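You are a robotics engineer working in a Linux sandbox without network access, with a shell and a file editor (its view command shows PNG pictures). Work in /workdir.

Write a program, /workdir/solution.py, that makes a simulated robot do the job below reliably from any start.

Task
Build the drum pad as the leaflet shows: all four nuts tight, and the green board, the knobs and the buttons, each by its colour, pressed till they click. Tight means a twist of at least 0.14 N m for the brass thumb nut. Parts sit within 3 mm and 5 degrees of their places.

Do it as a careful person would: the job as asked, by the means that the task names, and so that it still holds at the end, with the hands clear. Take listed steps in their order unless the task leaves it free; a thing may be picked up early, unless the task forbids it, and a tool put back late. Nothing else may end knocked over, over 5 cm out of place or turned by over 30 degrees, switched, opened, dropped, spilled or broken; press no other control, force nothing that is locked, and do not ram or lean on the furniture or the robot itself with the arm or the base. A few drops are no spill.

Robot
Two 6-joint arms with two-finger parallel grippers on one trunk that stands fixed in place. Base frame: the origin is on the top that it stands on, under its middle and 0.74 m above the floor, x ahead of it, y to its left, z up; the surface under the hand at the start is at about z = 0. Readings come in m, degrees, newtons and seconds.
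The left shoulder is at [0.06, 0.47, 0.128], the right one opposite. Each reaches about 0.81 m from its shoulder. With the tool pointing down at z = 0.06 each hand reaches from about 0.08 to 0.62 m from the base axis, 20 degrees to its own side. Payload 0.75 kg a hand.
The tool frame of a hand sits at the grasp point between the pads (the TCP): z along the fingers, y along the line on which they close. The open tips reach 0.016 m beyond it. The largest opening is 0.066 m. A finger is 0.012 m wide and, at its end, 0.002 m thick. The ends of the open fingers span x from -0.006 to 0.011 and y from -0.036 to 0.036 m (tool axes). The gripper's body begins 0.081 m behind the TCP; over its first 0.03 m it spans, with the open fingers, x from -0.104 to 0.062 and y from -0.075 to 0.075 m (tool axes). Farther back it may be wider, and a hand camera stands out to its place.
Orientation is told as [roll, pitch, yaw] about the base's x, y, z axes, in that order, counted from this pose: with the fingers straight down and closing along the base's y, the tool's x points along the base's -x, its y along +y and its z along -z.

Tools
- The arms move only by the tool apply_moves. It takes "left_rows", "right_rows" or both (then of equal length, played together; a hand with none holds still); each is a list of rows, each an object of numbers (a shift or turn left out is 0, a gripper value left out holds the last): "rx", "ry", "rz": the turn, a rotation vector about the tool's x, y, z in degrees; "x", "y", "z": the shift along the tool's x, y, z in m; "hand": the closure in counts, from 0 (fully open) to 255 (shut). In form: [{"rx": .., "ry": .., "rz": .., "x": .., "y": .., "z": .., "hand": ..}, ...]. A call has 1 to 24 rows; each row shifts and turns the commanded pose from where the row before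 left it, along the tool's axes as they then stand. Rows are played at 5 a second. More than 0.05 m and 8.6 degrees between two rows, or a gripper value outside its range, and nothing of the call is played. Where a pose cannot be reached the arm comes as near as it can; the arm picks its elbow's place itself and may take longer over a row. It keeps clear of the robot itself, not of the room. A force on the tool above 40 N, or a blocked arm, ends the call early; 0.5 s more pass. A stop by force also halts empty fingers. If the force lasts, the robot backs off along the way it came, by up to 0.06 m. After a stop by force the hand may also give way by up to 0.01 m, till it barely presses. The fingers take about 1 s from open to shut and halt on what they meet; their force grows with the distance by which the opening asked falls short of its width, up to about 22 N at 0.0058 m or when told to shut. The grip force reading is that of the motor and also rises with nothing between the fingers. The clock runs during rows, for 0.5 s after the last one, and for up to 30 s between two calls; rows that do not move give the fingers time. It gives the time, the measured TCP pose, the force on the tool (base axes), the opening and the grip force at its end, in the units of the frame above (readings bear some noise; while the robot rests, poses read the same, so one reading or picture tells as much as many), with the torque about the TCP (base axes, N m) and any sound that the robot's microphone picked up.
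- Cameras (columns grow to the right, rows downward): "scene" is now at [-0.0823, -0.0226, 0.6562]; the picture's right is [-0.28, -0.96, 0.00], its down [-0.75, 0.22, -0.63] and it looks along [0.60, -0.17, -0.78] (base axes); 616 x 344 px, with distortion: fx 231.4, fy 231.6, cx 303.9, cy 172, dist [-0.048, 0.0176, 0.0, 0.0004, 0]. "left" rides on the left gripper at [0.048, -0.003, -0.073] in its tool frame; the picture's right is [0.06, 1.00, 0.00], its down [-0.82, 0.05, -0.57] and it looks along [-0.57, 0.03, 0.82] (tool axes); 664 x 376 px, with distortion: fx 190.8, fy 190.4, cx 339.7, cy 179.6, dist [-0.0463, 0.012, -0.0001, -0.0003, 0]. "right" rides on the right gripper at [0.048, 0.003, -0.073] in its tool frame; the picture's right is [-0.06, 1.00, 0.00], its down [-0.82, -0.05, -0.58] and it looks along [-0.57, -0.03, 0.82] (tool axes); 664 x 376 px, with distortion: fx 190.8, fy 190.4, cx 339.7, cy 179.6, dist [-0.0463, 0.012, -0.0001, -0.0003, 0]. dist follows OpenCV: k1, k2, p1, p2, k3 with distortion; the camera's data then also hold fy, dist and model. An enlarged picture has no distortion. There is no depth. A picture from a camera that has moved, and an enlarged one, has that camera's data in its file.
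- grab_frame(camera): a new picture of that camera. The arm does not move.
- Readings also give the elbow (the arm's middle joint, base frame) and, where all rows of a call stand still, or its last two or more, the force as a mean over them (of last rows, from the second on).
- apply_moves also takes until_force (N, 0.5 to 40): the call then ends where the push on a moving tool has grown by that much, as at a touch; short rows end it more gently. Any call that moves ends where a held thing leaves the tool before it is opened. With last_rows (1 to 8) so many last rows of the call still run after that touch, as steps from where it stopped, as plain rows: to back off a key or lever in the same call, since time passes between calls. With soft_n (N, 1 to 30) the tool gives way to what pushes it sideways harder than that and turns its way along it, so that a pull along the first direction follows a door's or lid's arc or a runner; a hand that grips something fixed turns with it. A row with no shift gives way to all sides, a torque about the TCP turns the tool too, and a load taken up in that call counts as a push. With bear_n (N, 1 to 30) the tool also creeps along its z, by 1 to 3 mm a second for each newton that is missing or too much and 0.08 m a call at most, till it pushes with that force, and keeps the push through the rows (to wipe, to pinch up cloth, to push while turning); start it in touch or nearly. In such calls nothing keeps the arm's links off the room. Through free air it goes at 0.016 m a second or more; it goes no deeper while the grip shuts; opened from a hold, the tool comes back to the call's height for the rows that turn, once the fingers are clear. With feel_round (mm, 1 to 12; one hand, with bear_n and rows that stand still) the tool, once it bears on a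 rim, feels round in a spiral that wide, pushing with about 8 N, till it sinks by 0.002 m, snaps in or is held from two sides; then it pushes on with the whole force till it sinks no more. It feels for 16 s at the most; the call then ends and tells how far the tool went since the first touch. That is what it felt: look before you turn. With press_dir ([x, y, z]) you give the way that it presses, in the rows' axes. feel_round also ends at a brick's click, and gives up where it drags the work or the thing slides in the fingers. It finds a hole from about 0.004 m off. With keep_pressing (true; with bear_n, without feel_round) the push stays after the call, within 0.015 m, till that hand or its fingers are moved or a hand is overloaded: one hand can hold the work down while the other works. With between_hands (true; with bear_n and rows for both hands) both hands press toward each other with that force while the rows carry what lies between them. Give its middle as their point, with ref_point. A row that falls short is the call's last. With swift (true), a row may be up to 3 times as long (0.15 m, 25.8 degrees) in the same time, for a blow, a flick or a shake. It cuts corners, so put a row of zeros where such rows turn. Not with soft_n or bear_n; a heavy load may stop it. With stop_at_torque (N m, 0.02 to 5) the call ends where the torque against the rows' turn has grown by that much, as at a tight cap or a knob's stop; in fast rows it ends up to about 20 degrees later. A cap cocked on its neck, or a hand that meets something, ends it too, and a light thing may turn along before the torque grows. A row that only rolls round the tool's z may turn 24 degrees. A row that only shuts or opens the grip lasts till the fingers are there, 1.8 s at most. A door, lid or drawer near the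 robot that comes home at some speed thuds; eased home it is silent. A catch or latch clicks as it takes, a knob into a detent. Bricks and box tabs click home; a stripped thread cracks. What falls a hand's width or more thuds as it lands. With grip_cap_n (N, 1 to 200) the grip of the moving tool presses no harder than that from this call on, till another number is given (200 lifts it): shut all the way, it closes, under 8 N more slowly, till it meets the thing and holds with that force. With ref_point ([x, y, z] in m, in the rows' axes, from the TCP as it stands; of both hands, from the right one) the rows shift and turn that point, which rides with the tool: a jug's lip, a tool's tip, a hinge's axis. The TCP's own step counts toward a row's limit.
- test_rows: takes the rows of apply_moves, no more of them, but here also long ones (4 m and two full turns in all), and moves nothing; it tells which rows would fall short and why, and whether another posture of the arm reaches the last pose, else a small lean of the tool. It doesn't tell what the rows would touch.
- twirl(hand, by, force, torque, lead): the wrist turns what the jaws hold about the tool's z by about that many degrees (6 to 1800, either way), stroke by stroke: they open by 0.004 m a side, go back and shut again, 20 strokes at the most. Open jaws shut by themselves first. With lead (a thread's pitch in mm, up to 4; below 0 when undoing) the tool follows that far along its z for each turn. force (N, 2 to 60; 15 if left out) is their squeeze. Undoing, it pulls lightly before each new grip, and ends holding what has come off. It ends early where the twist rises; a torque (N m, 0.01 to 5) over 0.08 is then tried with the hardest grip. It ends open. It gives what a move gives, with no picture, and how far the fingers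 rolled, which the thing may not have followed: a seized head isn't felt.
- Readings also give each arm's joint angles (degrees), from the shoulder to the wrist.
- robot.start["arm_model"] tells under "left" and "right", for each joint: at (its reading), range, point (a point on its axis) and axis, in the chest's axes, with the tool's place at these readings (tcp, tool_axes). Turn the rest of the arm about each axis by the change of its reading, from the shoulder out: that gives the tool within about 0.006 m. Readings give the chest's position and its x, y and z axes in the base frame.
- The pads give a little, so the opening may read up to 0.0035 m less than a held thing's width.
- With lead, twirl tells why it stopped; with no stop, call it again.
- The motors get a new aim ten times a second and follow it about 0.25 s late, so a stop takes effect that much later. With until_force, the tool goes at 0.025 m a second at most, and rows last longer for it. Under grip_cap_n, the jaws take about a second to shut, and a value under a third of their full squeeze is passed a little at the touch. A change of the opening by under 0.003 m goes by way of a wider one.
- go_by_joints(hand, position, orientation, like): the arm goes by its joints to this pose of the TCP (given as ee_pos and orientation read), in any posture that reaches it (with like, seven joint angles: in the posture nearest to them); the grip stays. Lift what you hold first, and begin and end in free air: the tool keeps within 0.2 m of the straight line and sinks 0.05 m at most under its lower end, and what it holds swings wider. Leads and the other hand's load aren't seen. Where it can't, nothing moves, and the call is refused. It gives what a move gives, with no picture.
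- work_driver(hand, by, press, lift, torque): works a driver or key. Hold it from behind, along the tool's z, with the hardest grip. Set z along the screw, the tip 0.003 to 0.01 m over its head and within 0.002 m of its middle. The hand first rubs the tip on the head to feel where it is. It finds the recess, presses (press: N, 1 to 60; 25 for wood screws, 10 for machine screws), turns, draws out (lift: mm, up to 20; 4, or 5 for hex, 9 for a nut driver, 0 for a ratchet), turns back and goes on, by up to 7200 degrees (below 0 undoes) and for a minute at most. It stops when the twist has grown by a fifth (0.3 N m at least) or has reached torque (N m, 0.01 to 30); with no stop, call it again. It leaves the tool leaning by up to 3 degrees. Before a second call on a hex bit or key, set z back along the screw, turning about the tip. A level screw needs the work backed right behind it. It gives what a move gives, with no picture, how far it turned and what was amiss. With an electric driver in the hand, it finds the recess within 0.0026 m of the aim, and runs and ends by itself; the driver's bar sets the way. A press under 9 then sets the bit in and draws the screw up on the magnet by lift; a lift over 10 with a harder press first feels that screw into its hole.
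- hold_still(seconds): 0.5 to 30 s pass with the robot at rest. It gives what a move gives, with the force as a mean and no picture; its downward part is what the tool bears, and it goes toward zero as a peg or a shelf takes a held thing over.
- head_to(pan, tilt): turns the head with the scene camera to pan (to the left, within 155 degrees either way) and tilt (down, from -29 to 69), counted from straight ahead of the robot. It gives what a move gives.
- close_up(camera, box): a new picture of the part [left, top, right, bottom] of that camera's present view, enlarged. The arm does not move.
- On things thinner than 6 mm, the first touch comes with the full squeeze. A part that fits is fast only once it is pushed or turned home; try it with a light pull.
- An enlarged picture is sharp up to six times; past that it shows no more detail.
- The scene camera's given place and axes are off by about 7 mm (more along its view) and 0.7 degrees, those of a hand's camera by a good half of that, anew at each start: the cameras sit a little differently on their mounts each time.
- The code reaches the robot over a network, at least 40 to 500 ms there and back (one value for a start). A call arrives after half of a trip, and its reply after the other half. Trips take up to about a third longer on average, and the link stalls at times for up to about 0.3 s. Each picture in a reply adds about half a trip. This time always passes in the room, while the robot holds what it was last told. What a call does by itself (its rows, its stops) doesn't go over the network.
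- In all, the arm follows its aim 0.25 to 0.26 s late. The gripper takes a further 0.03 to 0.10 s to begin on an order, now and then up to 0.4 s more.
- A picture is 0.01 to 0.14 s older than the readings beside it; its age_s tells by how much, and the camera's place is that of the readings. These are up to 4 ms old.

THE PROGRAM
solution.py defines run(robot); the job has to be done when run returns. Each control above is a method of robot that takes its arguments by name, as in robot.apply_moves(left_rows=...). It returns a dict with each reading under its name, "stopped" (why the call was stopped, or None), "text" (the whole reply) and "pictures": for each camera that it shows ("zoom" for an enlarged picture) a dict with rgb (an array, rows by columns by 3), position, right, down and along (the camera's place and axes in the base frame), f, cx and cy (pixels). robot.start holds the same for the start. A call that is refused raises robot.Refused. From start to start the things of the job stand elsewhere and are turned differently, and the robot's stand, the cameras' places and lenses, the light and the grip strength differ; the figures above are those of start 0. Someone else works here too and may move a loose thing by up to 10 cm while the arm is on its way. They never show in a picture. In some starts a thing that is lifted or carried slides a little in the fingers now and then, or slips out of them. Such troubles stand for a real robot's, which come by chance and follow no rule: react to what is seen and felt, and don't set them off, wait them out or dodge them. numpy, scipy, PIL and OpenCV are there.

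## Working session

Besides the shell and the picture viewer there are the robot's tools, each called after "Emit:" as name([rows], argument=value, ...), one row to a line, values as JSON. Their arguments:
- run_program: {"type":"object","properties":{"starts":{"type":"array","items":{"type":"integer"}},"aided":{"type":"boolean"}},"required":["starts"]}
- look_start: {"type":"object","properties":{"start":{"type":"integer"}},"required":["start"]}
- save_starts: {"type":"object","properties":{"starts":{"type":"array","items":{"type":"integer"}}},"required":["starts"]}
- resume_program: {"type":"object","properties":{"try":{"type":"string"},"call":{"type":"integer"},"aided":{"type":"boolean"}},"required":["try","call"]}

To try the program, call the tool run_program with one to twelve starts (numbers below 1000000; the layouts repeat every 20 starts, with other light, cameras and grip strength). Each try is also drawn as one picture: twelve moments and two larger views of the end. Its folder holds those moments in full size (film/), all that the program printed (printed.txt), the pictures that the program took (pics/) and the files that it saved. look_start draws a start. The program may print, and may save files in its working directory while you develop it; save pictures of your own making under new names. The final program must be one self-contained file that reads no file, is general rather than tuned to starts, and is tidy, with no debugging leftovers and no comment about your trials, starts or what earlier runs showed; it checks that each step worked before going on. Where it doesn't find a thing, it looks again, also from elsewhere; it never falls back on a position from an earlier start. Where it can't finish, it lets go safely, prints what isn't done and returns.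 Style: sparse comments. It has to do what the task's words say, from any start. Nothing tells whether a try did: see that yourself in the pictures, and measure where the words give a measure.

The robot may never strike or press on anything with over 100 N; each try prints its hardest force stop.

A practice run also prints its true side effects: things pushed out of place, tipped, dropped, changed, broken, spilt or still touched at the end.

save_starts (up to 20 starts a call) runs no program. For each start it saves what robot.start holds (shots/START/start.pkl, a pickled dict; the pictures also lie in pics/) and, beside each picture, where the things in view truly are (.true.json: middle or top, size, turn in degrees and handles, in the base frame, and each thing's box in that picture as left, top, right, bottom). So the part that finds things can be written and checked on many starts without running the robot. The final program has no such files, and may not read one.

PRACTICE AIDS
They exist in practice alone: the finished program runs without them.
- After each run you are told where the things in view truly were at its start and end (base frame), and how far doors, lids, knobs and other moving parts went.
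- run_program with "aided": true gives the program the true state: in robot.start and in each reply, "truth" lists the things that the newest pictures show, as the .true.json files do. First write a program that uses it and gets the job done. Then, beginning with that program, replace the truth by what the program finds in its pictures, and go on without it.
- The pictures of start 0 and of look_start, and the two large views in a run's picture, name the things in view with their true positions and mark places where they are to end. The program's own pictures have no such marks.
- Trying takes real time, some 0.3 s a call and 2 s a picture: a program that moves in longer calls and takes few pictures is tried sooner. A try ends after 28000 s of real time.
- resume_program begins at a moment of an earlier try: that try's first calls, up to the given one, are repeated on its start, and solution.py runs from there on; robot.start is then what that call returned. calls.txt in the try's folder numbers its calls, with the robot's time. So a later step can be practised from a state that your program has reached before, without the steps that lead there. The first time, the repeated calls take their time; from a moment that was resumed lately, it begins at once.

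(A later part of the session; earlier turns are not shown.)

```bash
cd /workdir; cat src/d_kit.py src/e_parts.py src/f_bench.py
```

```text
# ---------------------------------------------------------------- the kit, in mm

MAT_TOP, CASE_FLOOR, CASE_TOP, STUD_TOP, PLATE_THICK = 9.3, 20.3, 54.3, 66.3, 3.0
MAT_HALF = (166.5, 336.6)
STUDS = [(65, -85), (-65, -85), (-65, 85), (65, 85)]
SHAFTS = [(36, 52), (36, -52)]
BUTTON_HOLES = [(x, y) for x in (-5, -47) for y in (44, 0, -44)]


def place(x, y, z, yaw=0.0):
    return frame(turn_z(yaw * DEG), np.array([x, y, z]) * MM)


def mat_shape():
    return oblong(0.3, 0, *MAT_HALF, 8.3, (0, -0.3, -1), step=8, trim=10)


def case_outside():
    e = oblong(0, 0, 79.6, 99.66, CASE_TOP, (0, 0.6, 1), step=4)
    for s in (1, -1):
        e += block(s * 75, 0, (4.7, 99.7), 9, CASE_TOP) + block(0, s * 95, (79.7, 4.7), 9, CASE_TOP)
        for t in (1, -1):
            e += block(s * 62.2, t * 82.2, (8, 8), 9, CASE_TOP)
    return e


def case_inside():
    e = oblong(0, 0, 70.2, 90.27, CASE_TOP, LIGHTER, out=-1, crease=True, trim=18, step=5)
    for s in (1, -1):
        e += oblong(36.1, s * 58, 13.2, 4.2, 27.15, LIGHTER)
        for t in (1, -1):
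            corner = (s * 54.2, t * 74.27, CASE_TOP)
            e += line((s * 54.2, t * 90.27, CASE_TOP), corner, EZ, -s * EX, LIGHTER, crease=True)
            e += line((s * 70.2, t * 74.27, CASE_TOP), corner, EZ, -t * EY, LIGHTER, crease=True)
    e += ring(-29.85, 40, 23.7, 26.25, LIGHTER, n=48) + ring(-29.85, 40, 21.38, 26.25, LIGHTER, out=-1, n=48)
    return e + oblong(-29.85, -37.9, 16.33, 27.23, 27.15, LIGHTER) + oblong(-29.85, -37.9, 14.2, 25.1, 27.15, LIGHTER, out=-1)


def plate_shape():
    e = oblong(30, 0, 10.46, 25.44, 15.1, DARKER) + oblong(30, 0, 10.46, 25.44, PLATE_THICK, DARKER, up=-1)
    for z, up in ((PLATE_THICK, 1), (0, -1)):
        e += oblong(0, 0, 80, 100, z, LIGHTER, up=up, trim=6, step=4)
        for holes, radius, n in ((STUDS, 3.13, 12), (SHAFTS, 4.2, 12), (BUTTON_HOLES, 12.0, 28)):
            for x, y in holes:
                e += ring(x, y, radius, z, LIGHTER, up, -1, n)
    return e + block(30, 0, (10.46, 25.44), PLATE_THICK, 15.1)


def finger_shape(width):
    """The outline of the finger ends as the hand's own camera sees it."""
    e, t = Edges(), np.linspace(0.06, 1, 14)[:, None]
    for s in (1, -1):
        y = s * width / 2 / MM
        for a, b, wall in (((9.0, y, 16), (15.3, y + s * 12.6, -14), s * EY),
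                           ((8.7, y, 16), (-1.3, y, 16), EZ),
                           ((-1.6, y, 16), (-12.1, y + s * 2.9, -14), -EX)):
            a, b = np.array(a), np.array(b)
            e += Edges.of((a + t * (b - a)) * MM, unit(b - a), unit([48, 0, -89]), wall, DARKER, crease=True)
    return e


# ---------------------------------------------------------------- the loose parts, in mm

RED, GREEN, BLUE, YELLOW = (0, 1, 0.4), (-0.1, -1, 0.3), (-0.3, 0.2, -1), (0, -0.15, 1)
BRASS, PURPLE = (-0.35, 0, 1), (-0.3, 1, -0.6)


def button_shape(tone):
    e = ring(0, 0, 10.2, 0, tone, up=-1, crease=True) + ring(0, 0, 11.8, 2.7, tone, up=-1) + flank(0, 0, 11.8, 3, 11.8, 15, tone)
    e += ring(0, 0, 14.55, 16.1, tone, up=-1, crease=True) + flank(0, 0, 14.55, 17, 14.55, 22, tone, 2)
    e += ring(0, 0, 14.55, 22.85, tone) + ring(0, 0, 10.77, 24.3, DARKER, crease=True) + ring(0, 0, 10.25, 26.8, ANY)
    return e + block(0, 0, (10.2,), 0, 26.8) + block(0, 0, (11.8,), 2.7, 16.5) + block(0, 0, (14.55,), 16.1, 22.85)


def nut_shape():
    e = ring(0, 0, 5.8, 0, BRASS, up=-1, crease=True, n=20) + flank(0, 0, 5.8, 0, 5.8, 4, BRASS, 2)
    e += ring(0, 0, 10.66, 4.45, BRASS, up=-1, crease=True) + flank(0, 0, 10.66, 5, 10.66, 12, BRASS, 3)
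    e += ring(0, 0, 10.66, 12.2, BRASS) + ring(0, 0, 10.15, 13, ANY, crease=True)
    e += ring(0, 0, 3.38, 13, LIGHTER, out=-1, crease=True, n=14) + ring(0, 0, 2.8, 0, ANY, -1, -1, 14, crease=True)
    return e + block(0, 0, (5.8,), 0, 13) + block(0, 0, (10.66,), 4.45, 12.2)


def knob_shape():
    e = ring(0, 0, 10.46, 0, DARKER, up=-1) + flank(0, 0, 10.5, 0, 10.5, 16, DARKER, 5)
    return e + ring(0, 0, 9.23, 16.56, LIGHTER, crease=True) + block(0, 0, (10.4,), 0, 15) + block(0, 0, (9.2,), 0, 16.5)


def speaker_shape():
    e = ring(0, 0, 19.9, 0, ANY, up=-1, n=40) + ring(0, 0, 20.1, 2.46, ANY, n=40, crease=True)
    e += ring(0, 0, 11.06, 6.5, DARKER, up=-1) + flank(0, 0, 11.06, 7, 11.06, 15, DARKER) + ring(0, 0, 10.8, 15.53, ANY, crease=True)
    return e + block(0, 0, (10.9,), 0, 15.5) + block(0, 0, (19.9,), 0, 2.4)


def battery_shape():
    e = block(0, 0, (12.6, 23.6), 0.3, 16.1)
    for s in (1, -1):
        e += line((-12.6, s * 12.5, 16.5), (12.6, s * 12.5, 16.5), EZ, -s * EY, PURPLE, crease=True)
        for t in (1, -1):
            z = 8.25 + t * 7.9
            e += line((-12.6, s * 23.65, z), (12.6, s * 23.65, z), t * EZ, s * EY, PURPLE)
            e += line((s * 12.8, -12, z), (s * 12.8, 12, z), t * EZ, s * EX, ANY)
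            e += line((t * 13.1, s * 12.5, 0), (t * 13.1, s * 12.5, 16.5), t * EX, -s * EY, PURPLE, crease=True)
            e += line((t * 12.65, s * 23.65, 0), (t * 12.65, s * 23.65, 16.5), t * EX, s * EY, PURPLE)
            for end in (1, -1):
                e += line((s * 12.65, end * 12.5, z), (s * 12.65, end * 24, z), t * EZ, s * EX, PURPLE)
    return e


def board_shape():
    e = oblong(0, 0, 16.05, 66.1, 1.5, GREEN, trim=3) + oblong(0, 0, 16.05, 66.1, 0, GREEN, up=-1, trim=3)
    for s in (1, -1):
        e += ring(0, s * 31, 2.64, 1.5, ANY, out=-1, n=12) + cuboid(0, s * 52.1, 6.35, 6.4, 1.5, 8.8, ANY)
        e += flank(0, s * 52.1, 3, 16, 3, 41, ANY, 8) + ring(0, s * 52.1, 2.1, 42.6, ANY, n=10, crease=True)
        e += block(0, s * 52.1, (3,), 9, 42.6)
    return e + cuboid(0, 0, 9.84, 16.85, 1.5, 14.2, ANY) + block(0, 0, (16, 66), 0, 1.5)


def tinted(first, last, chroma):
    """A test for Lab colours with a hue from first to last degrees and at least that chroma."""
    def test(lab):
        hue = np.degrees(np.arctan2(lab[..., 2], lab[..., 1]))
        return ((hue - first) % 360 < last - first) & (np.hypot(lab[..., 1], lab[..., 2]) > chroma)
    return test


def grey(lab):
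    return np.hypot(lab[..., 1], lab[..., 2]) < 13


class Kind:
    """A kind of part, with its origin in the middle of its underside.

    grips lists the width between the fingers, the hand's turn about the part (None: any) and the point held.
    cues lists the tones (None: greyness) and radii of the spots by which it stands out; colour tests its pixels.
    rests lists the tilts at which it lies still; folds is how many turns of it look alike (0: all).
    """

    def __init__(self, name, shape, height, grips, cues, colour, rests=(0,), folds=0):
        self.name, self.shape, self.plain, self.rests, self.folds = name, shape, shape.plain(), rests, folds
        self.grips = [(width * MM, turn, np.array(point) * MM) for width, turn, point in grips]
        self.cues, self.colour, self.middle = cues, colour, EZ * height / 2 * MM
        rim = np.array([heading(a) for a in np.arange(12) * 30 * DEG])
        box = np.array([(x, y, 0) for x in (-1, 0, 1) for y in np.linspace(-1, 1, 5)])
        self.hulls = [np.vstack([apply(B, (rim * half[0] if len(half) == 2 else box * half) + s * half[-1] * EZ)
                                 for s in (1, -1)]) for B, half in shape.blocks]
        self.corners = np.vstack(self.hulls + [2 * self.middle])
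        self.radius = np.linalg.norm(self.corners - self.middle, axis=1).max()

    def height(self, R):
        """How high its middle is when it lies on something, turned by R."""
        return -((self.corners - self.middle) @ R[2]).min()


BUTTONS = {name: Kind(name + " button", button_shape(tone), 28, [(29, None, (0, 0, 21))], [(tone, 13)], tinted(*hues), (0, 78, 180))
           for name, tone, hues in (("yellow", YELLOW, (60, 110, 20)), ("green", GREEN, (115, 185, 14)),
                                    ("red", RED, (0, 50, 22)), ("blue", BLUE, (255, 305, 20)))}
NUT = Kind("nut", nut_shape(), 13, [(22, None, (0, 0, 8.5))], [(BRASS, 9), (DARKER, 2.7)], tinted(50, 115, 7), (0, 90, 180))
KNOB = Kind("knob", knob_shape(), 17, [(21, None, (0, 0, 10))], [(None, 10), (DARKER, 9)], grey, (0, 90, 180))
SPEAKER = Kind("speaker", speaker_shape(), 16, [(22, None, (0, 0, 12.5))], [(None, 17)], grey, (0, 180))
BATTERY = Kind("battery", battery_shape(), 16.5, [(26, 90, (0, 0, 13.5)), (48, 0, (0, 0, 13.5))], [(PURPLE, 22)],
               tinted(290, 350, 15), (0, 90), 2)
BOARD = Kind("board", board_shape(), 43, [(20, 90, (0, 0, 9.5)), (34, 0, (0, 0, 9.5))], [(GREEN, 55)], tinted(115, 185, 12), folds=2)
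PLATE = Kind("plate", plate_shape(), 15, [(21, 90, (30, 0, 10.5)), (51, 0, (30, 0, 10.5))], [(None, 80)], grey, folds=1)


class Part:
    def __init__(self, kind, pose):
        self.kind, self.pose = kind, pose
        self.in_hand, self.placed = None, False

    @property
    def middle(self):
        return apply(self.pose, self.kind.middle)

    @property
    def tilt(self):
        return angle_between(self.pose[:3, 2], EZ)

    def blocks(self):
        return [(self.pose @ B, half) for B, half in self.kind.shape.blocks]


# ---------------------------------------------------------------- what stands on the bench

class Trouble(Exception):
    """A step didn't work out."""


def distance(blocks, X):
    """How far each point is from the nearest of the boxes and drums; negative inside."""
    nearest = np.full(X.shape[:-1], 1.0)
    for B, half in blocks:
        a = (X - B[:3, 3]) @ B[:3, :3]
        if len(half) == 2:
            a = np.stack([np.hypot(a[..., 0], a[..., 1]), a[..., 2]], -1)
        d = np.abs(a) - half
        nearest = np.minimum(nearest, np.linalg.norm(np.maximum(d, 0), axis=-1) + np.minimum(d.max(-1), 0))
    return nearest


def hand_points(width):
    """Points on the fingers, the gripper's body and its camera, and the extra berth that each needs."""
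    points = [(x, s * (width / 2 / MM + thick), 16 - t, 0.05 * t) for t in (0, 6, 13, 21, 31, 45, 62, 80)
              for x in (-2 - 0.35 * t, 3.7, 9.5 + 0.2 * t) for s in (1, -1) for thick in (0, 2 + 0.4 * t)]
    points += [(x, y, z, 8) for x in np.linspace(-104, 62, 6) for y in np.linspace(-75, 75, 5) for z in (-81, -135)
               if z == -81 or abs(y) == 75 or x in (-104, 62)]
    points += [(x, y, -62, 6) for x in (36, 64) for y in (-22, 22)] + [(0, 0, -200, 60)]
    points = np.array(points) * MM
    return points[:, :3], points[:, 3]


class Bench:
    """The landmarks, the fixed obstacles and the parts. base is the robot's base frame."""

    def __init__(self, shoulders):
        self.landmarks = mat_shape() + case_outside() + case_inside()
        self.parts = []
        self.stand = block(0, 0, (2000, 2000), -500, 0) + block(0, 0, (32,), 0, 700) + block(0, 0, (58,), 0, 25)
        for x, y, _ in np.array(shoulders) / MM:
            self.stand += block(x, y, (104,), 0, 14) + block(x, y, (66,), 0, 150)
        self.base, self.fixtures = np.eye(4), self.stand.blocks

    def locate(self, base):
        solid = block(0, 0, np.add(MAT_HALF, 4), -50, MAT_TOP) + block(0, 0, (80, 100), 0, CASE_FLOOR) + case_outside()
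        for x, y in STUDS:
            solid += block(x, y, (3,), 0, STUD_TOP)
        leaflet = block(150, 0, (150, 213), 0, 305).at(frame(turn_y(29 * DEG), (0.192, 0, 0)))
        self.base, self.fixtures = base, (self.stand.at(base) + solid + leaflet).blocks

    def part_blocks(self, without=()):
        return [b for part in self.parts if part not in without for b in part.blocks()]

    def obstacles(self, *without):
        return self.fixtures + self.part_blocks(without)

    def cover(self, *without):
        """What may hide other things from a camera."""
        return Edges(blocks=self.landmarks.blocks + self.part_blocks(without))

    def sight(self):
        return self.landmarks + Edges(blocks=self.part_blocks())
```

```bash
cd /workdir; cat src/g_arm.py src/h_head.py
```

```text
# ---------------------------------------------------------------- an arm

STIFFNESS = np.array([43.0, 265.0, 227.0, 78.0, 37.0, 10.4])
SAG = np.array([[0, 0, 0], [2.83, 1.83, 0.97], [0, 2.1, 0.15], [0, 0, 5.0], [0, 0, 2.0], [0, 0, 0]]) * DEG
WIDEST = 0.066
FINGER_BOX = [230, 110, 450, 235]
ERROR_SPREAD = np.r_[np.array([3, 1, 1, 3, 3, 3]) * DEG,
                     np.array([10, 10, 4]) * MM, np.full(3, DEG), np.full(3, 1.5 * MM), np.full(3, 0.3 * DEG)]


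def closure(width):
    return float(np.clip(255 * (1 - width / WIDEST), 0, 255))


class Arm:
    """One arm. q is its joint angles as read, command the pose that the rows have led to.

    error holds the offsets of the joints, of the arm's foot and of the hand, as learnt from pictures.
    """

    def __init__(self, robot, side, bench):
        self.robot, self.side, self.bench = robot, side, bench
        self.link = Linkage(robot.start, side)
        self.told_mount = inv(self.link.first_pose) @ Picture(robot.start["pictures"][side]).told
        self.mount = self.told_mount
        self.error, self.doubt, self.sightings = np.zeros(18), np.diag(ERROR_SPREAD ** 2), []
        self.way, self.bias = np.zeros(6), np.zeros(6)
        self.held, self.sounds = None, []
        self.random = np.random.default_rng(0)
        self.read(robot.start)
        self.lose_track()

    def read(self, reply):
        R = Rotation.from_euler("xyz", reply[self.side + "_orientation"], degrees=True).as_matrix() @ DOWN
        self.q = self.link.angles(frame(R, reply[self.side + "_ee_pos"]))
        self.width = reply[self.side + "_gripper_width"]
        self.force = np.array(reply[self.side + "_force"])
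        self.twist = -float(R[:, 2] @ reply[self.side + "_ft_torque"])

    def call(self, control, **arguments):
        reply = getattr(self.robot, control)(**arguments)
        self.read(reply)
        for row in reply["text"].splitlines():
            if row.startswith("heard:"):
                self.sounds += [sound.strip() for sound in row[6:].split(",")]
        return reply

    # Where the hand truly is.

    def foot(self):
        shoulder = frame(None, self.link.shoulder)
        return nudged(self.bench.base @ shoulder, self.error[6:12]) @ inv(shoulder)

    def true(self, q):
        return self.foot() @ self.link.pose(q + self.error[:6]) @ nudged(np.eye(4), self.error[12:])

    def solve(self, T):
        return self.link.angles(inv(self.foot()) @ T @ inv(nudged(np.eye(4), self.error[12:]))) - self.error[:6]

    def leeway(self, q):
        """How far the joints are from their limits."""
        return float(np.minimum(q - self.link.LOW, self.link.HIGH - q).min())

    @property
    def pose(self):
        return self.true(self.q)

    @property
    def shoulder(self):
        return apply(self.foot(), self.link.shoulder)

    def bearing(self, point):
        d = point - self.shoulder
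        return np.arctan2(d[1], d[0])

    def jacobian(self, q, point=(0, 0, 0)):
        return np.kron(np.eye(2), self.foot()[:3, :3]) @ self.link.jacobian(q + self.error[:6], point)

    def error_slopes(self, q):
        T = self.true(q)
        of_foot = np.eye(6)
        of_foot[:3, 3:] = np.cross(np.eye(3), T[:3, 3] - self.shoulder).T
        return np.hstack([self.jacobian(q), of_foot, np.kron(np.eye(2), T[:3, :3])])

    def learn(self, found):
        """Refits the error to all sightings, trusting those most that were made in a like posture."""
        self.sightings = (self.sightings + [(self.q, found)])[-50:]
        for _ in range(3 if len(self.sightings) < 8 else 2):
            H = np.diag(ERROR_SPREAD ** -2.0)
            b = -H @ self.error
            for q, seen in self.sightings:
                apart = min(1.0, 0.25 + norm(q - self.q) / (25 * DEG))
                W = seen.info @ np.linalg.inv(np.eye(6) + np.linalg.inv(spread(0.7 * apart, 0.15 * apart)) @ seen.info)
                J, r = self.error_slopes(q), offset(seen.pose, self.true(q))
                W = W if seen is found else W / (1 + r @ W @ r / 30)
                H, b = H + J.T @ W @ J, b + J.T @ W @ r
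            self.doubt = np.linalg.inv(H)
            self.error = self.error + self.doubt @ b

    # Pictures.

    def picture(self, box=None):
        if box is None:
            pic = Picture(self.robot.grab_frame(camera=self.side)["pictures"][self.side])
        else:
            pic = Picture(self.robot.close_up(camera=self.side, box=box)["pictures"]["zoom"])
        self.q = self.link.angles(pic.told @ inv(self.told_mount))
        pic.cam = self.pose @ self.mount
        mask = np.zeros((pic.h, pic.w), np.uint8)
        outline = np.array([(9.9, -0.6, 16), (16.5, 12.6, -14), (26, 150, -25), (-100, 150, -100),
                            (-40, 9, -95), (-12.1, 2.3, -14), (-2.3, -0.6, 16)]) * MM + EY * self.width / 2
        for s in (1, -1):
            cv2.fillPoly(mask, [np.int32(pic.project(apply(inv(self.mount), outline * [1, s, 1])).round())], 1)
        pic.hidden = mask > 0
        note_picture(pic, self)  #dbg
        return pic

    def zoom(self, point, radius):
        whole = Picture(self.robot.start["pictures"][self.side])
        return self.picture(whole.box_round(apply(inv(self.pose @ self.mount), point), radius))

    def find_fingers(self):
        """Measures how the camera sits on the hand."""
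        self.call("hold_still", seconds=0.5)
        told = self.link.pose(self.q)
        pic = self.picture(FINGER_BOX)
        self.told_mount, pic.hidden = inv(told) @ pic.told, None
        shape, prior = finger_shape(self.width), spread(3.5, 0.25)
        found = max((fit([(pic, np.eye(4))], shape, self.told_mount, prior, [30, 24, 16, 10, 6, 4, 2, 2], True,
                         shifted(self.told_mount, np.array([x, y, 0]) * MM)) for x in (-4, 1, 6) for y in (-4, 0, 4)),
                    key=lambda f: f.count)
        say("fingers", self.side, found.share, offset(found.pose, self.told_mount) / U6)  #dbg
        if found.share > 0.6:
            self.mount = found.pose
        return found.share > 0.6

    def look(self):
        """A whole picture, from which the arm also takes its bearings."""
        pic = self.picture()
        self.carry_along()
        T, J, shape = self.pose, self.error_slopes(self.q), self.bench.sight()
        doubt = J @ self.doubt @ J.T + np.linalg.inv(spread(1.0, 0.25))
        blur = pic.f[0] * np.sqrt(np.diag(doubt)[:3].max() / 0.15 ** 2 + np.diag(doubt)[3:].max())
        guesses, reaches = [T], [4, 3, 2, 1.5]
        if blur > 3:
            guesses += [nudged(T, d) for d in self.random.multivariate_normal(np.zeros(6), 1.5 * doubt, int(min(30 * blur ** 2, 5000)))]
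            guesses = [guesses[i] for i in likely_views(pic, shape, [G @ self.mount for G in guesses], 7 if blur > 6 else 2)]
            reaches = [10, 7, 5, 3, 2, 1.5]
        found = max((fit([(pic, self.mount)], shape, T, np.linalg.inv(4 * doubt), reaches, True, G) for G in guesses),
                    key=lambda f: f.count)
        pic.sure = found.share > 0.45 and found.count > (90 if blur > 6 else 25)
        say("look", self.side, blur, found.share, found.count, offset(found.pose, T) / U6, pic.sure)  #dbg
        if pic.sure:
            self.learn(found)
            pic.cam = self.pose @ self.mount
            self.carry_along()
        note_picture(pic, self, found)  #dbg
        return pic

    def carry_along(self):
        if self.held:
            self.held.pose = self.pose @ self.held.in_hand

    # Moving. Each joint rests anywhere within a band of friction round its command.

    def slack(self, q):
        """The middle and the half width of the band by which the command leads each joint."""
        T, axes, origins = self.link.chain(q)
        ends = np.array([origins[1], origins[2], origins[3], T[:3, 3]])
        levers = np.cross(axes[:, None], np.diff(ends, axis=0))[..., 2]
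        middle = (levers * SAG).sum(1)
        return middle, np.array([0.22, 0.16, 0.43, 0.08, 0.12, 0.16]) * DEG + np.abs(middle) * [0, 0.49, 0, 0, 0, 0]

    def lose_track(self):
        """After a move that the robot steered itself, the command is only roughly known."""
        self.command, self.tracked = self.link.pose(self.q + self.slack(self.q)[0]), False
        self.bias = np.zeros(6)

    def play(self, commands, width=None, rest=1, **options):
        """Leads the command through the given poses. Returns the last reply."""
        rows = []
        for T in commands:
            d, begin = offset(T, self.command), self.command
            pieces = int(max(norm(d[:3]) / 0.0495, norm(d[3:]) / (8.5 * DEG))) + 1
            for k in range(1, pieces + 1):
                goal = nudged(begin, d * k / pieces)
                step, self.command = inv(self.command) @ goal, goal
                numbers = np.r_[step[:3, 3], rotvec(step[:3, :3]) / DEG].round(6)
                rows.append(dict(zip(("x", "y", "z", "rx", "ry", "rz"), numbers.tolist())))
        rows += [{"x": 0.0} for _ in range(rest)]
        if width is not None:
            rows[0]["hand"] = closure(width)
        for k in range(0, len(rows), 24):
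            reply = self.call("apply_moves", **{self.side + "_rows": rows[k:k + 24]}, **options)
            if reply["stopped"] or "out of reach" in reply["text"]:
                say("STOPPED", reply["stopped"], extra(reply))  #dbg
                self.lose_track()
                break
        note_move(self, reply)  #dbg
        self.carry_along()
        return reply

    def follow(self, path, width=None, rest=1):
        """Takes the joints along a path, with the command ahead of them by what friction takes."""
        commands, last = [], self.q
        for q in path:
            self.way = np.where(np.abs(q - last) > 0.03 * DEG, np.sign(q - last), self.way)
            middle, half = self.slack(q)
            commands.append(self.link.pose(q + middle + half * self.way))
            last = q
        if self.play(commands, width, rest)["stopped"]:
            raise Trouble("the %s arm met something" % self.side)
        self.bias = last - self.q
        note_follow(self, last)  #dbg

    def slide(self, T, pace=0.012, width=None, rest=1):
        """Moves the hand in a straight line."""
        begin = self.pose
        d = offset(T, begin)
        n = int(max(norm(d[:3]) / pace, norm(d[3:]) / (6 * DEG))) + 1
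        path = [self.solve(nudged(begin, d * t)) for t in np.r_[0.1, 1:n + 1] / n]
        self.follow([q for q in path if self.leeway(q) > -3 * DEG] or [self.q], width, rest)

    def creep(self, goal, point=(0, 0, 0), pace=0.003, free=True):
        """Takes a point of the tool to a goal close by. Rows that only shift are followed most exactly."""
        middle, half = self.slack(self.q)
        J, q, command, commands = self.jacobian(self.q, point), self.q, self.command, []
        begin = apply(self.pose, point)
        n = int(norm(goal - begin) / pace) + 1
        for k in range(1, n + 1):
            told = self.link.angles(command)
            per_shift = np.linalg.inv(self.link.jacobian(told))[:, :3]
            lead, wanted = told - middle - self.bias - q, begin + (goal - begin) * k / n - apply(self.true(q), point)
            best = np.zeros(3)
            for size in np.array([10, 5, 2, 0.7, 0.2]) * MM:
                shifts = np.vstack([best, best + self.random.normal(0, size, (400, 3))])
                leads = lead + shifts @ per_shift.T
                miss = (leads - np.clip(leads, -half, half)) @ J[:3].T - wanted
                best = shifts[np.argmin(miss ** 2 @ [1, 1, 0.5] + 0.015 * MM * np.linalg.norm(shifts, axis=1))]
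            if self.leeway(self.link.angles(shifted(command, best))) < -4 * DEG:
                break
            command = shifted(command, best)
            aim = self.link.angles(command) - middle - self.bias
            q = np.clip(q, aim - half, aim + half)
            commands.append(command)
        if self.play(commands, rest=2)["stopped"]:
            raise Trouble("the %s arm met something" % self.side)
        if free:
            self.bias = self.bias + q - self.q
        say("  creep", (goal - begin) / MM, "miss", (apply(self.pose, point) - goal) / MM)  #dbg
        return apply(self.pose, point) - goal

    def settle(self, goal, point=(0, 0, 0), within=0.5 * MM, tries=4):
        for _ in range(tries):
            if norm((apply(self.pose, point) - goal) * [1, 1, 0.4]) < within:
                break
            self.creep(goal, point)

    def outline(self, width):
        points, berth = hand_points(width)
        if self.held:
            load = apply(self.held.in_hand, self.held.kind.corners)
            points, berth = np.vstack([points, load]), np.r_[berth, np.zeros(len(load))]
        return points, berth

    def clearance(self, poses, width, blocks):
        points, berth = self.outline(width)
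        poses = np.array(poses)
        X = points @ poses[:, :3, :3].transpose(0, 2, 1) + poses[:, None, :3, 3]
        return (distance(blocks, X) - berth).min(1)

    def route(self, q, width):
        """A path to q that arches over, or draws back from, what is in the way."""
        blocks = self.bench.obstacles(self.held)
        t = np.linspace(0, 1, 41)[:, None]
        straight, arch = self.q + (q - self.q) * (1 - np.cos(np.pi * t)) / 2, np.minimum(1.5 * np.sin(np.pi * t), 1)
        choices = []
        for up, back in ((0, 0), (3, 0), (6, 0), (10, 0), (6, 12), (16, 0), (12, 25), (24, 0), (24, 25)):
            path = straight + arch * np.array([0, -up - 0.6 * back, back, 0, up - 0.4 * back, 0]) * DEG
            path = np.clip(path, np.minimum(self.link.LOW, straight), np.maximum(self.link.HIGH, straight))
            poses = np.array([self.true(p) for p in path])
            room = self.clearance(poses, width, blocks)
            from_ends = [room[k] - MM + 0.3 * np.linalg.norm(poses[:, :2, 3] - poses[k, :2, 3], axis=1) for k in (0, -1)]
            lack = (np.minimum(np.minimum(*from_ends), 0.022) - room).max()
            choices.append((lack, path, poses))
            if lack <= 0:
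                break
        lack, path, poses = min(choices, key=lambda c: c[0])
        if lack > 0.015:
            raise Trouble("the %s arm has no clear way" % self.side)
        steps = [offset(B, A) for A, B in zip(poses, poses[1:])]
        gone = np.cumsum([0] + [max(norm(d[:3]) / 0.042, norm(d[3:]) / (7.8 * DEG), 1e-6) for d in steps])
        pace = np.r_[0.35, 0.7, np.ones(max(0, int(np.ceil(gone[-1] - 1.85)))), 0.6, 0.2]
        marks = np.cumsum(pace) / pace.sum() * gone[-1]
        return np.stack([np.interp(marks, gone, column) for column in path.T], 1)

    def regain_track(self):
        T = self.link.pose(np.maximum(self.q + self.slack(self.q)[0], self.link.LOW))
        angles = Rotation.from_matrix(T[:3, :3] @ DOWN).as_euler("xyz", degrees=True)
        try:
            self.call("go_by_joints", hand=self.side, position=T[:3, 3].tolist(), orientation=angles.tolist())
            self.command, self.tracked = T, True
        except self.robot.Refused as refusal:
            say("REFUSED", refusal)  #dbg
            self.lose_track()

    def travel(self, T, width=None):
        """Moves the hand through free air."""
        if not self.tracked:
            self.regain_track()
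        self.follow(self.route(self.solve(T), max(self.width, width or 0)), width)

    def over(self, point, lean=0.0, turn=0.0):
        """The tool pose at a point that leans outward and is turned from the arm's bearing by so much."""
        return frame(turn_z(self.bearing(point) + turn) @ turn_y(np.pi - lean), point)

    def park(self):
        outward = np.sign(self.link.shoulder[1])
        self.travel(self.over(apply(self.foot(), self.link.shoulder + [0.26, 0.07 * outward, 0.11])))

    def set_opening(self, width, **options):
        self.play([], width, 1, **options)

    def push(self, force, point=(0, 0, 0), pace=5.0, rest=1):
        """Bears on what the tool touches with so much more force, by the joints' springs."""
        begin = self.link.angles(self.command)
        change = self.jacobian(self.q, point)[:3].T @ force / STIFFNESS
        n = int(norm(force) / pace) + 1
        return self.play([self.link.pose(begin + change * k / n) for k in range(1, n + 1)], rest=rest)


# ---------------------------------------------------------------- the head camera

def rough_kit(pic):
    """The kit's pose in the base frame, from the blue mat with the dark case in its middle."""
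    x, y = np.mgrid[-200:201:5, -370:371:5]
    on_mat, on_case = (np.abs(x) < MAT_HALF[0]) & (np.abs(y) < MAT_HALF[1]), (np.abs(x - 15) < 95) & (np.abs(y) < 103)
    pattern = np.dstack([on_mat & ~on_case, 0.5 * on_case]).astype(np.float32)
    grid = np.dstack([*np.mgrid[-50:801:5, -650:651:5], np.full((171, 261), MAT_TOP)]) * MM
    found = []
    for yaw in np.arange(-30, 31, 3) * DEG:
        lab = sample(pic.lab, pic.pixels(grid @ turn_z(yaw).T))
        blue = np.tanh((np.percentile(lab[..., 2], 60) - 18 - lab[..., 2]) / 5)
        dark = np.tanh((0.55 * np.percentile(lab[..., 0], 60) - lab[..., 0]) / 8)
        match = cv2.matchTemplate(np.dstack([blue, 0.5 * dark]).astype(np.float32), pattern, cv2.TM_CCOEFF_NORMED)
        i, j = np.unravel_index(match.argmax(), match.shape)
        found.append((match[i, j], frame(turn_z(yaw), turn_z(yaw) @ (grid[i + 40, j + 74] * [1, 1, 0]))))
    return max(found, key=lambda f: f[0])[1]


class Head:
    def __init__(self, robot, bench):
        self.robot, self.bench = robot, bench
        self.whole, self.correction = None, np.eye(4)

    def picture(self, box):
        pic = Picture(self.robot.close_up(camera="scene", box=box)["pictures"]["zoom"])
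        pic.cam = self.correction @ pic.told
        note_picture(pic)  #dbg
        return pic

    def zoom(self, point, radius):
        return self.picture(self.whole.box_round(apply(inv(self.correction @ self.whole.told), point), radius))

    def find_kit(self):
        for pan, tilt in ((-5, 56), (-12, 50), (8, 50), (0, 42)):
            self.robot.head_to(pan=pan, tilt=tilt)
            self.whole = Picture(self.robot.grab_frame(camera="scene")["pictures"]["scene"])
            self.correction = inv(rough_kit(self.whole))
            views = [(pic, pic.cam) for pic in (self.zoom(np.array([0, y, 0.02]), 0.2) for y in (-0.15, 0.15))]
            found = max((fit(views, self.bench.landmarks, np.eye(4), spread(20, 0.8), [20, 14, 10, 6, 4, 2, 1.5],
                             guess=place(x, y, 0)) for x in (-8, 8) for y in (-8, 8)), key=lambda f: f.count)
            say("kit", found.share, inv(self.correction)[:3, 3] / MM, offset(found.pose, np.eye(4)) / U6)  #dbg
            if found.share > 0.45:
                self.correction = inv(found.pose) @ self.correction
                self.whole.cam = self.correction @ self.whole.told
                level = turn_z(rotvec(self.correction[:3, :3])[2])
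                self.bench.locate(frame(level, (self.whole.cam[:3, 3] - level @ self.whole.told[:3, 3]) * [1, 1, 0]))
                return
        raise Trouble("the case wasn't found")

    def tiles(self):
        """Enlarged pictures that together show the bench as far as the arms reach."""
        spots = [(x, y, 0) for x in (0.56, 0.32, 0.11) for y in (-0.26, 0.2)]
        return [self.zoom(apply(self.bench.base, spot), 0.165) for spot in spots]
```

```bash
cd /workdir; for f in exp/e2.py exp/e3.py exp/e4.py exp/restore.py dev.py build.py dbg.py tmp/v.py tmp/parts.py; do echo "=== $f"; cat $f; done
```

```text
=== exp/e2.py
def truth_part(kind,name,c,k=0):
    t=[t for t in TR if name in t['name']][k];R=turn_z((t['yaw']+90)*DEG)
    return Part(kind,frame(R,np.array(t['centre'])-c-R@kind.middle))
def tr(name,c):
    return [(np.array(t['centre'])-c)/MM for t in _D.truth if name in t['name']],[(t['yaw'],t['tilt']) for t in _D.truth if name in t['name']]
def pick(arm,part,lean,pad=(3,0,12)):
    width,turn,point=part.kind.grips[0]
    def goal():
        p=apply(part.pose,point)
        if turn is None:return arm.over(p,lean*DEG)@frame(None,-np.array(pad)*MM)
        return min((part.pose@frame(turn_z((turn+a)*DEG)@turn_y(np.pi-lean*DEG),point)@frame(None,-np.array(pad)*MM) for a in(0,180)),key=lambda T:abs(arm.solve(T)[5]))
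    arm.travel(shifted(goal(),EZ*.045),min(WIDEST,width+.03));w=arm.look();z=arm.zoom(part.middle,part.kind.radius*1.2)
    f=fit([(z,z.cam)],part.kind.shape,part.pose,spread((3,3,.7),(.5,.5,3)),[16,12,8,5]);f=fit([(z,z.cam)],part.kind.plain,part.pose,spread((3,3,.7),(.5,.5,3)),[4,3,2,2],guess=f.pose)
    say('located',part.kind.name,f.share,offset(f.pose,part.pose)/U6);part.pose=f.pose
    T=goal();arm.slide(shifted(T,EZ*.003),width=width+.012,rest=2);say('  slid',offset(arm.pose,T)/U6);arm.settle(T[:3,3],within=.8*MM,tries=2)
    arm.set_opening(0);part.in_hand=inv(arm.pose)@part.pose;arm.held=part;say('closed',arm.width/MM,offset(arm.pose,T)/U6)
    arm.slide(shifted(arm.pose,EZ*.04));feel(arm)
def feel(arm):
    part=arm.held;z=arm.zoom(part.middle,part.kind.radius*1.1);pr=spread((2,1.,2),(2,6,2))
    f=fit([(z,arm.mount)],part.kind.shape,part.in_hand,pr,[16,12,8,5]);f=fit([(z,arm.mount)],part.kind.plain,part.in_hand,pr,[4,3,2,2],guess=f.pose)
    say('in hand',f.share,offset(f.pose,part.in_hand)/U6,apply(f.pose,part.kind.grips[0][2])/MM,arm.width/MM);part.in_hand=f.pose;arm.carry_along()
def put(arm,seat,entry,force):
    part=arm.held
    def goal(h):
        spins=np.arange(0,360,360/(part.kind.folds or 72))
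        return shifted(min((seat@frame(turn_z(a*DEG))@inv(part.in_hand) for a in spins),key=lambda T:abs(arm.solve(T)[5])),EZ*h*MM)
    say('q',arm.solve(goal(entry+15))/DEG)
    arm.travel(goal(entry+15));arm.look();feel(arm)
    arm.slide(goal(entry+5),pace=.006,rest=2);say('  slid',offset(arm.pose,goal(entry+5))/U6)
    p=part.in_hand[:3,3];arm.settle(seat[:3,3]+EZ*(entry+1.5)*MM,p);arm.zoom(part.middle,part.kind.radius*1.1)
    for h in(entry-2,entry/2-1,-3):arm.creep(seat[:3,3]+EZ*h*MM,p,free=False);say('    at',(part.pose-seat)[:3,3]/MM,arm.force)
    for i in range(force//6):arm.push(-EZ*6,p);say('    push',(part.pose-seat)[:3,3]/MM,arm.force)
    if force:arm.push(EZ*force,p,12)
    feel(arm);say('  ends',(part.pose-seat)[:3,3]/MM,part.tilt/DEG)
def release(arm):
    part=arm.held;arm.set_opening(arm.width+.011);arm.held=None;arm.slide(shifted(arm.pose,EZ*.05));arm.zoom(part.middle,part.kind.radius*1.3)
def setup(robot):
    global TR
    bench=Bench([Linkage(robot.start,s).shoulder for s in('left','right')])
    L,R=(Arm(robot,s,bench) for s in('left','right'))
    L.park();R.park()
    head=Head(robot,bench);head.find_kit()
    robot.grab_frame(camera='scene');TR=list(_D.truth)
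    pl=[t for t in TR if t['name']=='top plate'][0]['centre'];c=np.array([pl[0],pl[1]-.232,0]);note('truth',TR,c)
    for A,s in((L,-1),(R,1)):
        A.travel(A.over(np.array([-.12,-.15*s,.17])),WIDEST);A.find_fingers()
        for p,lean,turn in(((-.03,-.03*s,.15),10,0),((-.05,-.1*s,.12),0,50*s),((0,0,.12),30,0),((-.02,-.1*s,.12),0,-50*s)):
            A.travel(A.over(np.array(p),lean*DEG,turn*DEG));A.look()
        if A is L:A.park()
    return bench,L,R,head,c
def run(robot):
    bench,L,R,head,c=setup(robot)
    jobs=[(R,BOARD,'encoder board',0,20,place(36,0,27.3),8,30),(R,SPEAKER,'speaker',0,20,place(-30,40,20.3),6,0),(R,BATTERY,'battery',0,15,place(-30,-38,20.3),7,0),(L,PLATE,'top plate',0,20,place(0,0,54.3),13,6),
      (R,BUTTONS['green'],'green arcade',0,20,place(-5,0,41.2),16,30),(R,KNOB,'knob',0,15,place(36,-52,58),12,30),(R,NUT,'thumb nut',3,0,place(-65,-85,62),4.3,6)]
    parts=[truth_part(j[1],j[2],c,j[3]) for j in jobs];bench.parts=parts
    for (A,kind,name,k,lean,seat,entry,force),part in zip(jobs,parts):
        if A is L:R.park()
        pick(A,part,lean,(0,0,11) if kind is NUT else (3,0,12));put(A,seat,entry,force)
        if kind is NUT:
            for i in range(3):
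                r=A.call('twirl',hand=A.side,by=720,force=15,torque=.18,lead=.8);say('twirl',(A.pose[:3,3]-seat[:3,3])/MM,A.q/DEG);A.lose_track();A.zoom(seat[:3,3],.03);say(tr(name,c))
        release(A);say('TRUTH',name,tr(name,c))
        if A is L:L.park();bench.landmarks=mat_shape()+Edges(blocks=case_outside().blocks)+PLATE.shape.at(seat)
=== exp/e3.py
def restore(robot,n_of):
    import sys;sys.path.insert(0,'/workdir');import dev
    s=_os.getcwd().split('start')[-1].split('_')[0];Lg=dev.Log('010_start'+s);now=robot.start;robot.start=Lg.start;c=Lg.of('truth')[0][2]
    n=n_of(Lg);n0=max(k for k in Lg.meta if k<=n);m=Lg.meta[n0]
    bench=Bench([Linkage(robot.start,s).shoulder for s in('left','right')]);bench.locate(m['base'])
    bench.landmarks=mat_shape()+Edges(blocks=case_outside().blocks)+PLATE.shape.at(place(0,0,54.3))
    A=Arm(robot,'right',bench);A.mount=m['mount'];A.told_mount=inv(A.link.pose([v for k,v in Lg.of('move') if k<n0][-1]['q']))@Lg.pic(n0).told
    for k,v in sorted(Lg.meta.items()):
        if k<n and v['side']=='right' and v['found'] and v['found'][2]>.45:A.q=A.link.angles(Lg.pic(k).told@inv(A.told_mount));A.learn(Fit(*v['found']))
    k,mv=[(k,v) for k,v in Lg.of('move') if k<=n][-1]
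    A.read(Lg.calls[k][2]);A.command=mv['command'];A.tracked=True
    def tr(name):return [((np.array(t['centre'])-c)/MM,t['yaw'],t['tilt'],t['foot_top_z']) for t in _D.truth if name in t['name'] and t['centre'][2]>.045]
    return A,tr
def run(robot):
    A,tr=restore(robot,lambda Lg:184 if Lg.run.endswith('14') else 183)
    A.set_opening(.032);A.slide(shifted(A.pose,EZ*.03));say(*tr('knob')[0],*tr('board')[0])
    tip=np.array([3.,0,16])*MM;p=np.array((36,-52,78))*MM;T=A.over(p,0*DEG)@frame(None,-tip)
    A.travel(shifted(T,EZ*.02));A.look();A.slide(shifted(T,EZ*.006),width=0.,rest=3);A.settle(p+EZ*.003,tip,within=.001)
    q=A.q.copy();mid,half=A.slack(q);qc=q+mid+A.bias;qc[1]+=half[1];r=-A.jacobian(q,tip)[2]
    for i in range(18):
        qc[1]+=.0012/r[1]
        f=max(0,(qc[1]-mid[1]-half[1]-A.bias[1]-A.q[1])*STIFFNESS[1]/r[1])
        A.play([A.link.pose(qc+f*r/STIFFNESS*[0,0,1,1,1,0])],rest=1);say('push',f,(apply(A.pose,tip)-p)/MM,(A.q-q)/DEG*10,A.force,*tr('knob')[0],*tr('board')[0])
        if f>10:break
    A.slide(shifted(T,EZ*.04),width=.04);A.zoom(p,.03);say(*tr('knob')[0],*tr('board')[0])
=== exp/e4.py
def run(robot):
    bench=Bench([Linkage(robot.start,s).shoulder for s in('left','right')])
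    L,R=(Arm(robot,s,bench) for s in('left','right'))
    L.park();R.park()
    head=Head(robot,bench);head.find_kit()
    robot.grab_frame(camera='scene');truth=list(_D.truth)
    pl=[t for t in truth if t['name']=='top plate'][0]['centre'];c=np.array([pl[0],pl[1]-.232,0]);note('truth',truth,c);note('base',bench.base)
    head.tiles();head.zoom(np.array([.26,0,.13]),.16)
    for A in(L,R):
        A.set_opening(0);print('grip',A.call('hold_still',seconds=.5)[A.side+'_grip_force'])
=== exp/restore.py
def restore(robot,n_of):
    import sys;sys.path.insert(0,'/workdir');import dev
    s=_os.getcwd().split('start')[-1].split('_')[0];Lg=dev.Log('010_start'+s);now=robot.start;robot.start=Lg.start;c=Lg.of('truth')[0][2]
    n=n_of(Lg);n0=max(k for k in Lg.meta if k<=n);m=Lg.meta[n0]
    bench=Bench([Linkage(robot.start,s).shoulder for s in('left','right')]);bench.locate(m['base'])
    bench.landmarks=mat_shape()+Edges(blocks=case_outside().blocks)+PLATE.shape.at(place(0,0,54.3))
    A=Arm(robot,'right',bench);A.mount=m['mount'];A.told_mount=inv(A.link.pose([v for k,v in Lg.of('move') if k<n0][-1]['q']))@Lg.pic(n0).told
    for k,v in sorted(Lg.meta.items()):
        if k<n and v['side']=='right' and v['found'] and v['found'][2]>.45:A.q=A.link.angles(Lg.pic(k).told@inv(A.told_mount));A.learn(Fit(*v['found']))
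    k,mv=[(k,v) for k,v in Lg.of('move') if k<=n][-1]
    A.read(Lg.calls[k][2]);A.command=mv['command'];A.tracked=True
    def tr(name):return [((np.array(t['centre'])-c)/MM,t['yaw'],t['tilt'],t['foot_top_z']) for t in _D.truth if name in t['name'] and t['centre'][2]>.045]
    return A,tr
=== dev.py
import glob,json,pickle,sys,os
from PIL import Image
from mont import mont
for _f in sorted(glob.glob('/workdir/src/*.py')): exec(compile(open(_f).read(),_f,'exec'))
np.set_printoptions(precision=2,suppress=True,linewidth=200)
def loadpic(base):
    d=json.load(open(base+'.json'));d['rgb']=np.array(Image.open(base+'.png').convert('RGB'));return Picture(d)
def rect(P,cam,z,x0,x1,y0,y1,s=5,grid=10):
    xs=np.arange(x1,x0,-1/s);ys=np.arange(y1,y0,-1/s)
    X=np.stack(list(np.meshgrid(xs,ys,indexing='ij'))+[np.full((len(xs),len(ys)),z)],-1)*MM
    im=sample(P.rgb,P.project(apply(inv(cam),X))).copy()
    im=(255*(im/255.)**.7).astype(np.uint8)
    for x in range(int(np.ceil(x0/grid))*grid,int(x1),grid):
        for y in range(int(np.ceil(y0/grid))*grid,int(y1),grid):
            cv2.circle(im,(int((y1-y)*s),int((x1-x)*s)),1,(255,0,255) if x and y else (0,255,0),-1)
        cv2.putText(im,str(x),(0,int((x1-x)*s)+4),0,.4,(255,255,0),1)
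    for y in range(int(np.ceil(y0/grid))*grid,int(y1),grid): cv2.putText(im,str(y),(int((y1-y)*s)-10,10),0,.35,(255,255,0),1)
    return Image.fromarray(im)
def draw(pic,shape,T,s=2,im=None,col=(255,0,255)):
    im=cv2.resize(pic.rgb,None,fx=s,fy=s,interpolation=cv2.INTER_CUBIC) if im is None else np.array(im)
    X,uv,n,_,_,_=traced(pic,shape,T)
    for p in uv: cv2.circle(im,tuple(int(round(v*16)) for v in (p+.5)*s-.5),12,col,-1,cv2.LINE_AA,4)
    return Image.fromarray(im)
def label(im,t):
    a=np.array(im);cv2.putText(a,t,(4,16),0,.55,(0,0,0),3);cv2.putText(a,t,(4,16),0,.55,(255,255,0),1);return Image.fromarray(a)
def tune(build,x,sig,reaches,verbose=True):
    """build(x)-> list of (pic, shape in camera frame with fixed topology); x dict."""
    keys=list(sig);x0=np.array([x[k] for k in keys],float);S=np.array([sig[k] for k in keys],float)
    for reach in reaches:
        base=build(x);G=[]
        for pic,sh in base:
            s2=Edges(sh.table.copy(),sh.blocks);s2.table[:,16]=np.arange(len(sh.table))
            X,uv,n,sl,tone,idx=traced(pic,s2,np.eye(4));idx=idx.astype(int)
            r,w=nearest_edges(pic,uv,n,tone,reach) if len(idx) else (np.zeros(0),)*2
            G.append((idx,sl,r,w*sh.table[idx,16]/(1+(r/(.4*reach))**2)**2))
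        J=[]
        for k in keys:
            y=dict(x);y[k]+=1e-4
            J.append(np.concatenate([((b.table[g[0],:3]-a.table[g[0],:3])*g[1]).sum(1)/1e-4 for (_,a),(_,b),g in zip(base,build(y),G)]))
        J=np.array(J).T;r=np.concatenate([g[2] for g in G]);w=np.concatenate([g[3] for g in G])/(.4*reach)**2
        cur=np.array([x[k] for k in keys])
        d=np.linalg.solve(J.T@(J*w[:,None])+np.diag(1/S**2),J.T@(w*r)-(cur-x0)/S**2)
        for k,v in zip(keys,d):x[k]+=v
    if verbose:print('rms',round(np.sqrt((w*r*r).sum()/w.sum()),2),'in',round(float((w*(.4*reach)**2).mean()),2))
    return x
U6=np.r_[[MM]*3,[DEG]*3]
exec(open('/workdir/dbg.py').read())
def entries(run):
    f=open(f'/workdir/runs/{run}/log.pkl','rb');out=[]
    while True:
        try:out.append(pickle.load(f))
        except Exception:return out
class Log:
    def __init__(s,run):
        s.run=run;s.E=entries(run);s.start=s.E[0][2]
        files=[f[:-4] for f in sorted(glob.glob(f'/workdir/runs/{run}/pics/*.png'),key=lambda f:int(os.path.basename(f).split('_')[0]))]
        ns=[e[0] for e in s.E if e[1]=='call' and e[2] in('grab_frame','close_up')]
        files=[f for f in files if not os.path.basename(f).startswith('000_')]
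        s.files=dict(zip(ns,files[len(files)-len(ns):] if len(files)>len(ns) else files));s.meta={e[0]:e[2] for e in s.E if e[1]=='pic'}
        s.calls={e[0]:e[2:] for e in s.E if e[1]=='call'}
        pl=[t for t in s.start.get('truth') or [] if t['name']=='top plate']
        s.c=np.array([pl[0]['centre'][0],pl[0]['centre'][1]-.232,0]) if pl else None
    def pic(s,n):
        P=loadpic(s.files[n]);m=s.meta.get(n);P.n=n;P.run=s.run;P.truth=s.calls[n][2].get('truth');P.meta=m
        if m:
            P.cam=m['cam']
            if m['hidden'] is not None:P.hidden=cv2.imdecode(m['hidden'],0)>0
        return P
    def of(s,k):return [(e[0],)+e[2:] for e in s.E if e[1]==k]
def img(P,g=.8):return label(Image.fromarray((255*(P.rgb/255.)**g).astype(np.uint8)),str(getattr(P,'n','')))
=== build.py
"""python3 build.py [final | experiment.py]"""
import glob,sys,re
src=''.join(open(f).read() for f in sorted(glob.glob('/workdir/src/*.py')))
mode=sys.argv[1] if len(sys.argv)>1 else ''
if mode=='final':
    src=''.join(l for l in src.splitlines(True) if not l.rstrip().endswith('#dbg'))
else:
    src+='\n'+open('/workdir/dbg.py').read()+'\n'+(open(mode).read() if mode else '')
    src+='\n_run=run\ndef run(robot):\n    t0=_tm.time()\n    try:_run(Spy(robot))\n    finally:print("sim %.0f real %.0f cpu %.0f calls %d"%(_D.t,_tm.time()-t0,_tm.process_time(),_D.n))\n'
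compile(src,'solution.py','exec');open('/workdir/solution.py','w').write(src);print(len(src.splitlines()),'lines')
=== dbg.py
import pickle as _pk, time as _tm, os as _os
np.set_printoptions(precision=2, suppress=True, linewidth=200)
U6 = np.r_[[MM] * 3, [DEG] * 3]
class _D: t = 0.0; n = 0; truth = {}; log = None; txt = None; robot = None; echo = False
def _fmt(v):
    if isinstance(v, (float, np.floating)): return '%.2f' % v
    if isinstance(v, np.ndarray): return '[' + ' '.join('%.1f' % x for x in v.ravel()) + ']'
    return str(v)
def say(*a):
    s = '%d %.0f ' % (_D.n, _D.t) + ' '.join(map(_fmt, a))
    if _D.txt: _D.txt.write(s + '\n'); _D.txt.flush()
    elif _D.echo: print(s)
def note(*a):
    if _D.log: _pk.dump((_D.n,) + a, _D.log); _D.log.flush()
def extra(r):
    return ' | '.join(l for l in r['text'].splitlines() if not l.startswith(('t:', 'left_', 'right_', 'chest', 'head pan')) and 'joints allow' not in l)
def note_picture(pic, arm=None, found=None):
    pic.n = _D.n
    note('pic', dict(cam=pic.cam, side=arm and arm.side, q=arm and arm.q, mount=arm and arm.mount, width=arm and arm.width,
                     hidden=None if pic.hidden is None else cv2.imencode('.png', pic.hidden.astype(np.uint8))[1],
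                     found=found and (found.pose, found.info, found.share, found.count), error=arm and arm.error, base=arm and arm.bench.base))
def note_move(arm, reply): note('move', dict(side=arm.side, command=arm.command, q=arm.q, tracked=arm.tracked, force=arm.force, pose=arm.pose))
def note_follow(arm, last): note('follow', dict(side=arm.side, goal=last, way=arm.way, qc=arm.link.angles(arm.command), q=arm.q, tracked=arm.tracked, held=arm.held and arm.held.kind.name))
class Spy:
    def __init__(s, robot):
        s._r, s.start, s.Refused = robot, robot.start, robot.Refused
        _D.log, _D.txt, _D.robot = open('log.pkl', 'wb'), open('say.txt', 'w'), s
        _D.truth = robot.start.get('truth'); note('start', robot.start)
    def __getattr__(s, name):
        f = getattr(s._r, name)
        def g(**k):
            _D.n += 1
            r = f(**k)
            _D.t = r.get('t', _D.t)
            if r.get('truth'): _D.truth = r['truth']
            note('call', name, k, {a: b for a, b in r.items() if a != 'pictures'})
            if 't' in r and extra(r): say('   >', name, extra(r)[:400])
            return r
        return g
=== tmp/v.py
import sys;sys.path.insert(0,'/workdir')
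from dev import *
L=Log(sys.argv[1]);cols=int(sys.argv[2]);sc=float(sys.argv[3]);ns=[]
for a in sys.argv[4:]:
    if '-' in a:
        lo,hi=map(int,a.rstrip('z').split('-'));ns+=[n for n in L.files if lo<=n<=hi and (not a.endswith('z') or L.calls[n][0]=='close_up')]
    else:ns.append(int(a))
mont([img(L.pic(n)) for n in ns if n in L.files],'/workdir/tmp/a.png',cols,sc)
=== tmp/parts.py
import sys;sys.path.insert(0,'/workdir')
from dev import *
def partpics(pat='009_*'):
    out=[]
    for r in sorted(glob.glob('/workdir/runs/'+pat)):
        L=Log(os.path.basename(r))
        for n,t,p in L.of('part'):
            P=L.pic(n);c=L.of('truth')[0][2]
            now=[u for u in P.truth or [] if u['name']==t['name']]
            if not now:continue
            t=min(now,key=lambda u:norm(np.array(u['centre'])-c-p))
            if norm(np.array(t['centre'])-c-p)>.01:continue
            P.t=t;P.p=np.array(t['centre'])-c;out.append(P)
    return out
if __name__=='__main__':
    A=partpics('00[89]_*')
    S=[P for P in A if P.t['tilt']>8];S=[P for k,P in enumerate(S) if k+1==len(S) or norm(S[k+1].p-P.p)>.005]+[P for P in A if 'board' in P.t['name']][2:5]+[P for P in A if 'speaker' in P.t['name']][2:5]
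    mont([label(img(P),'     %s %s %s'%(P.run[4:],P.t['tilt'],P.t['foot_top_z'])) for P in S],'/workdir/tmp/a.png',4,.72)
```

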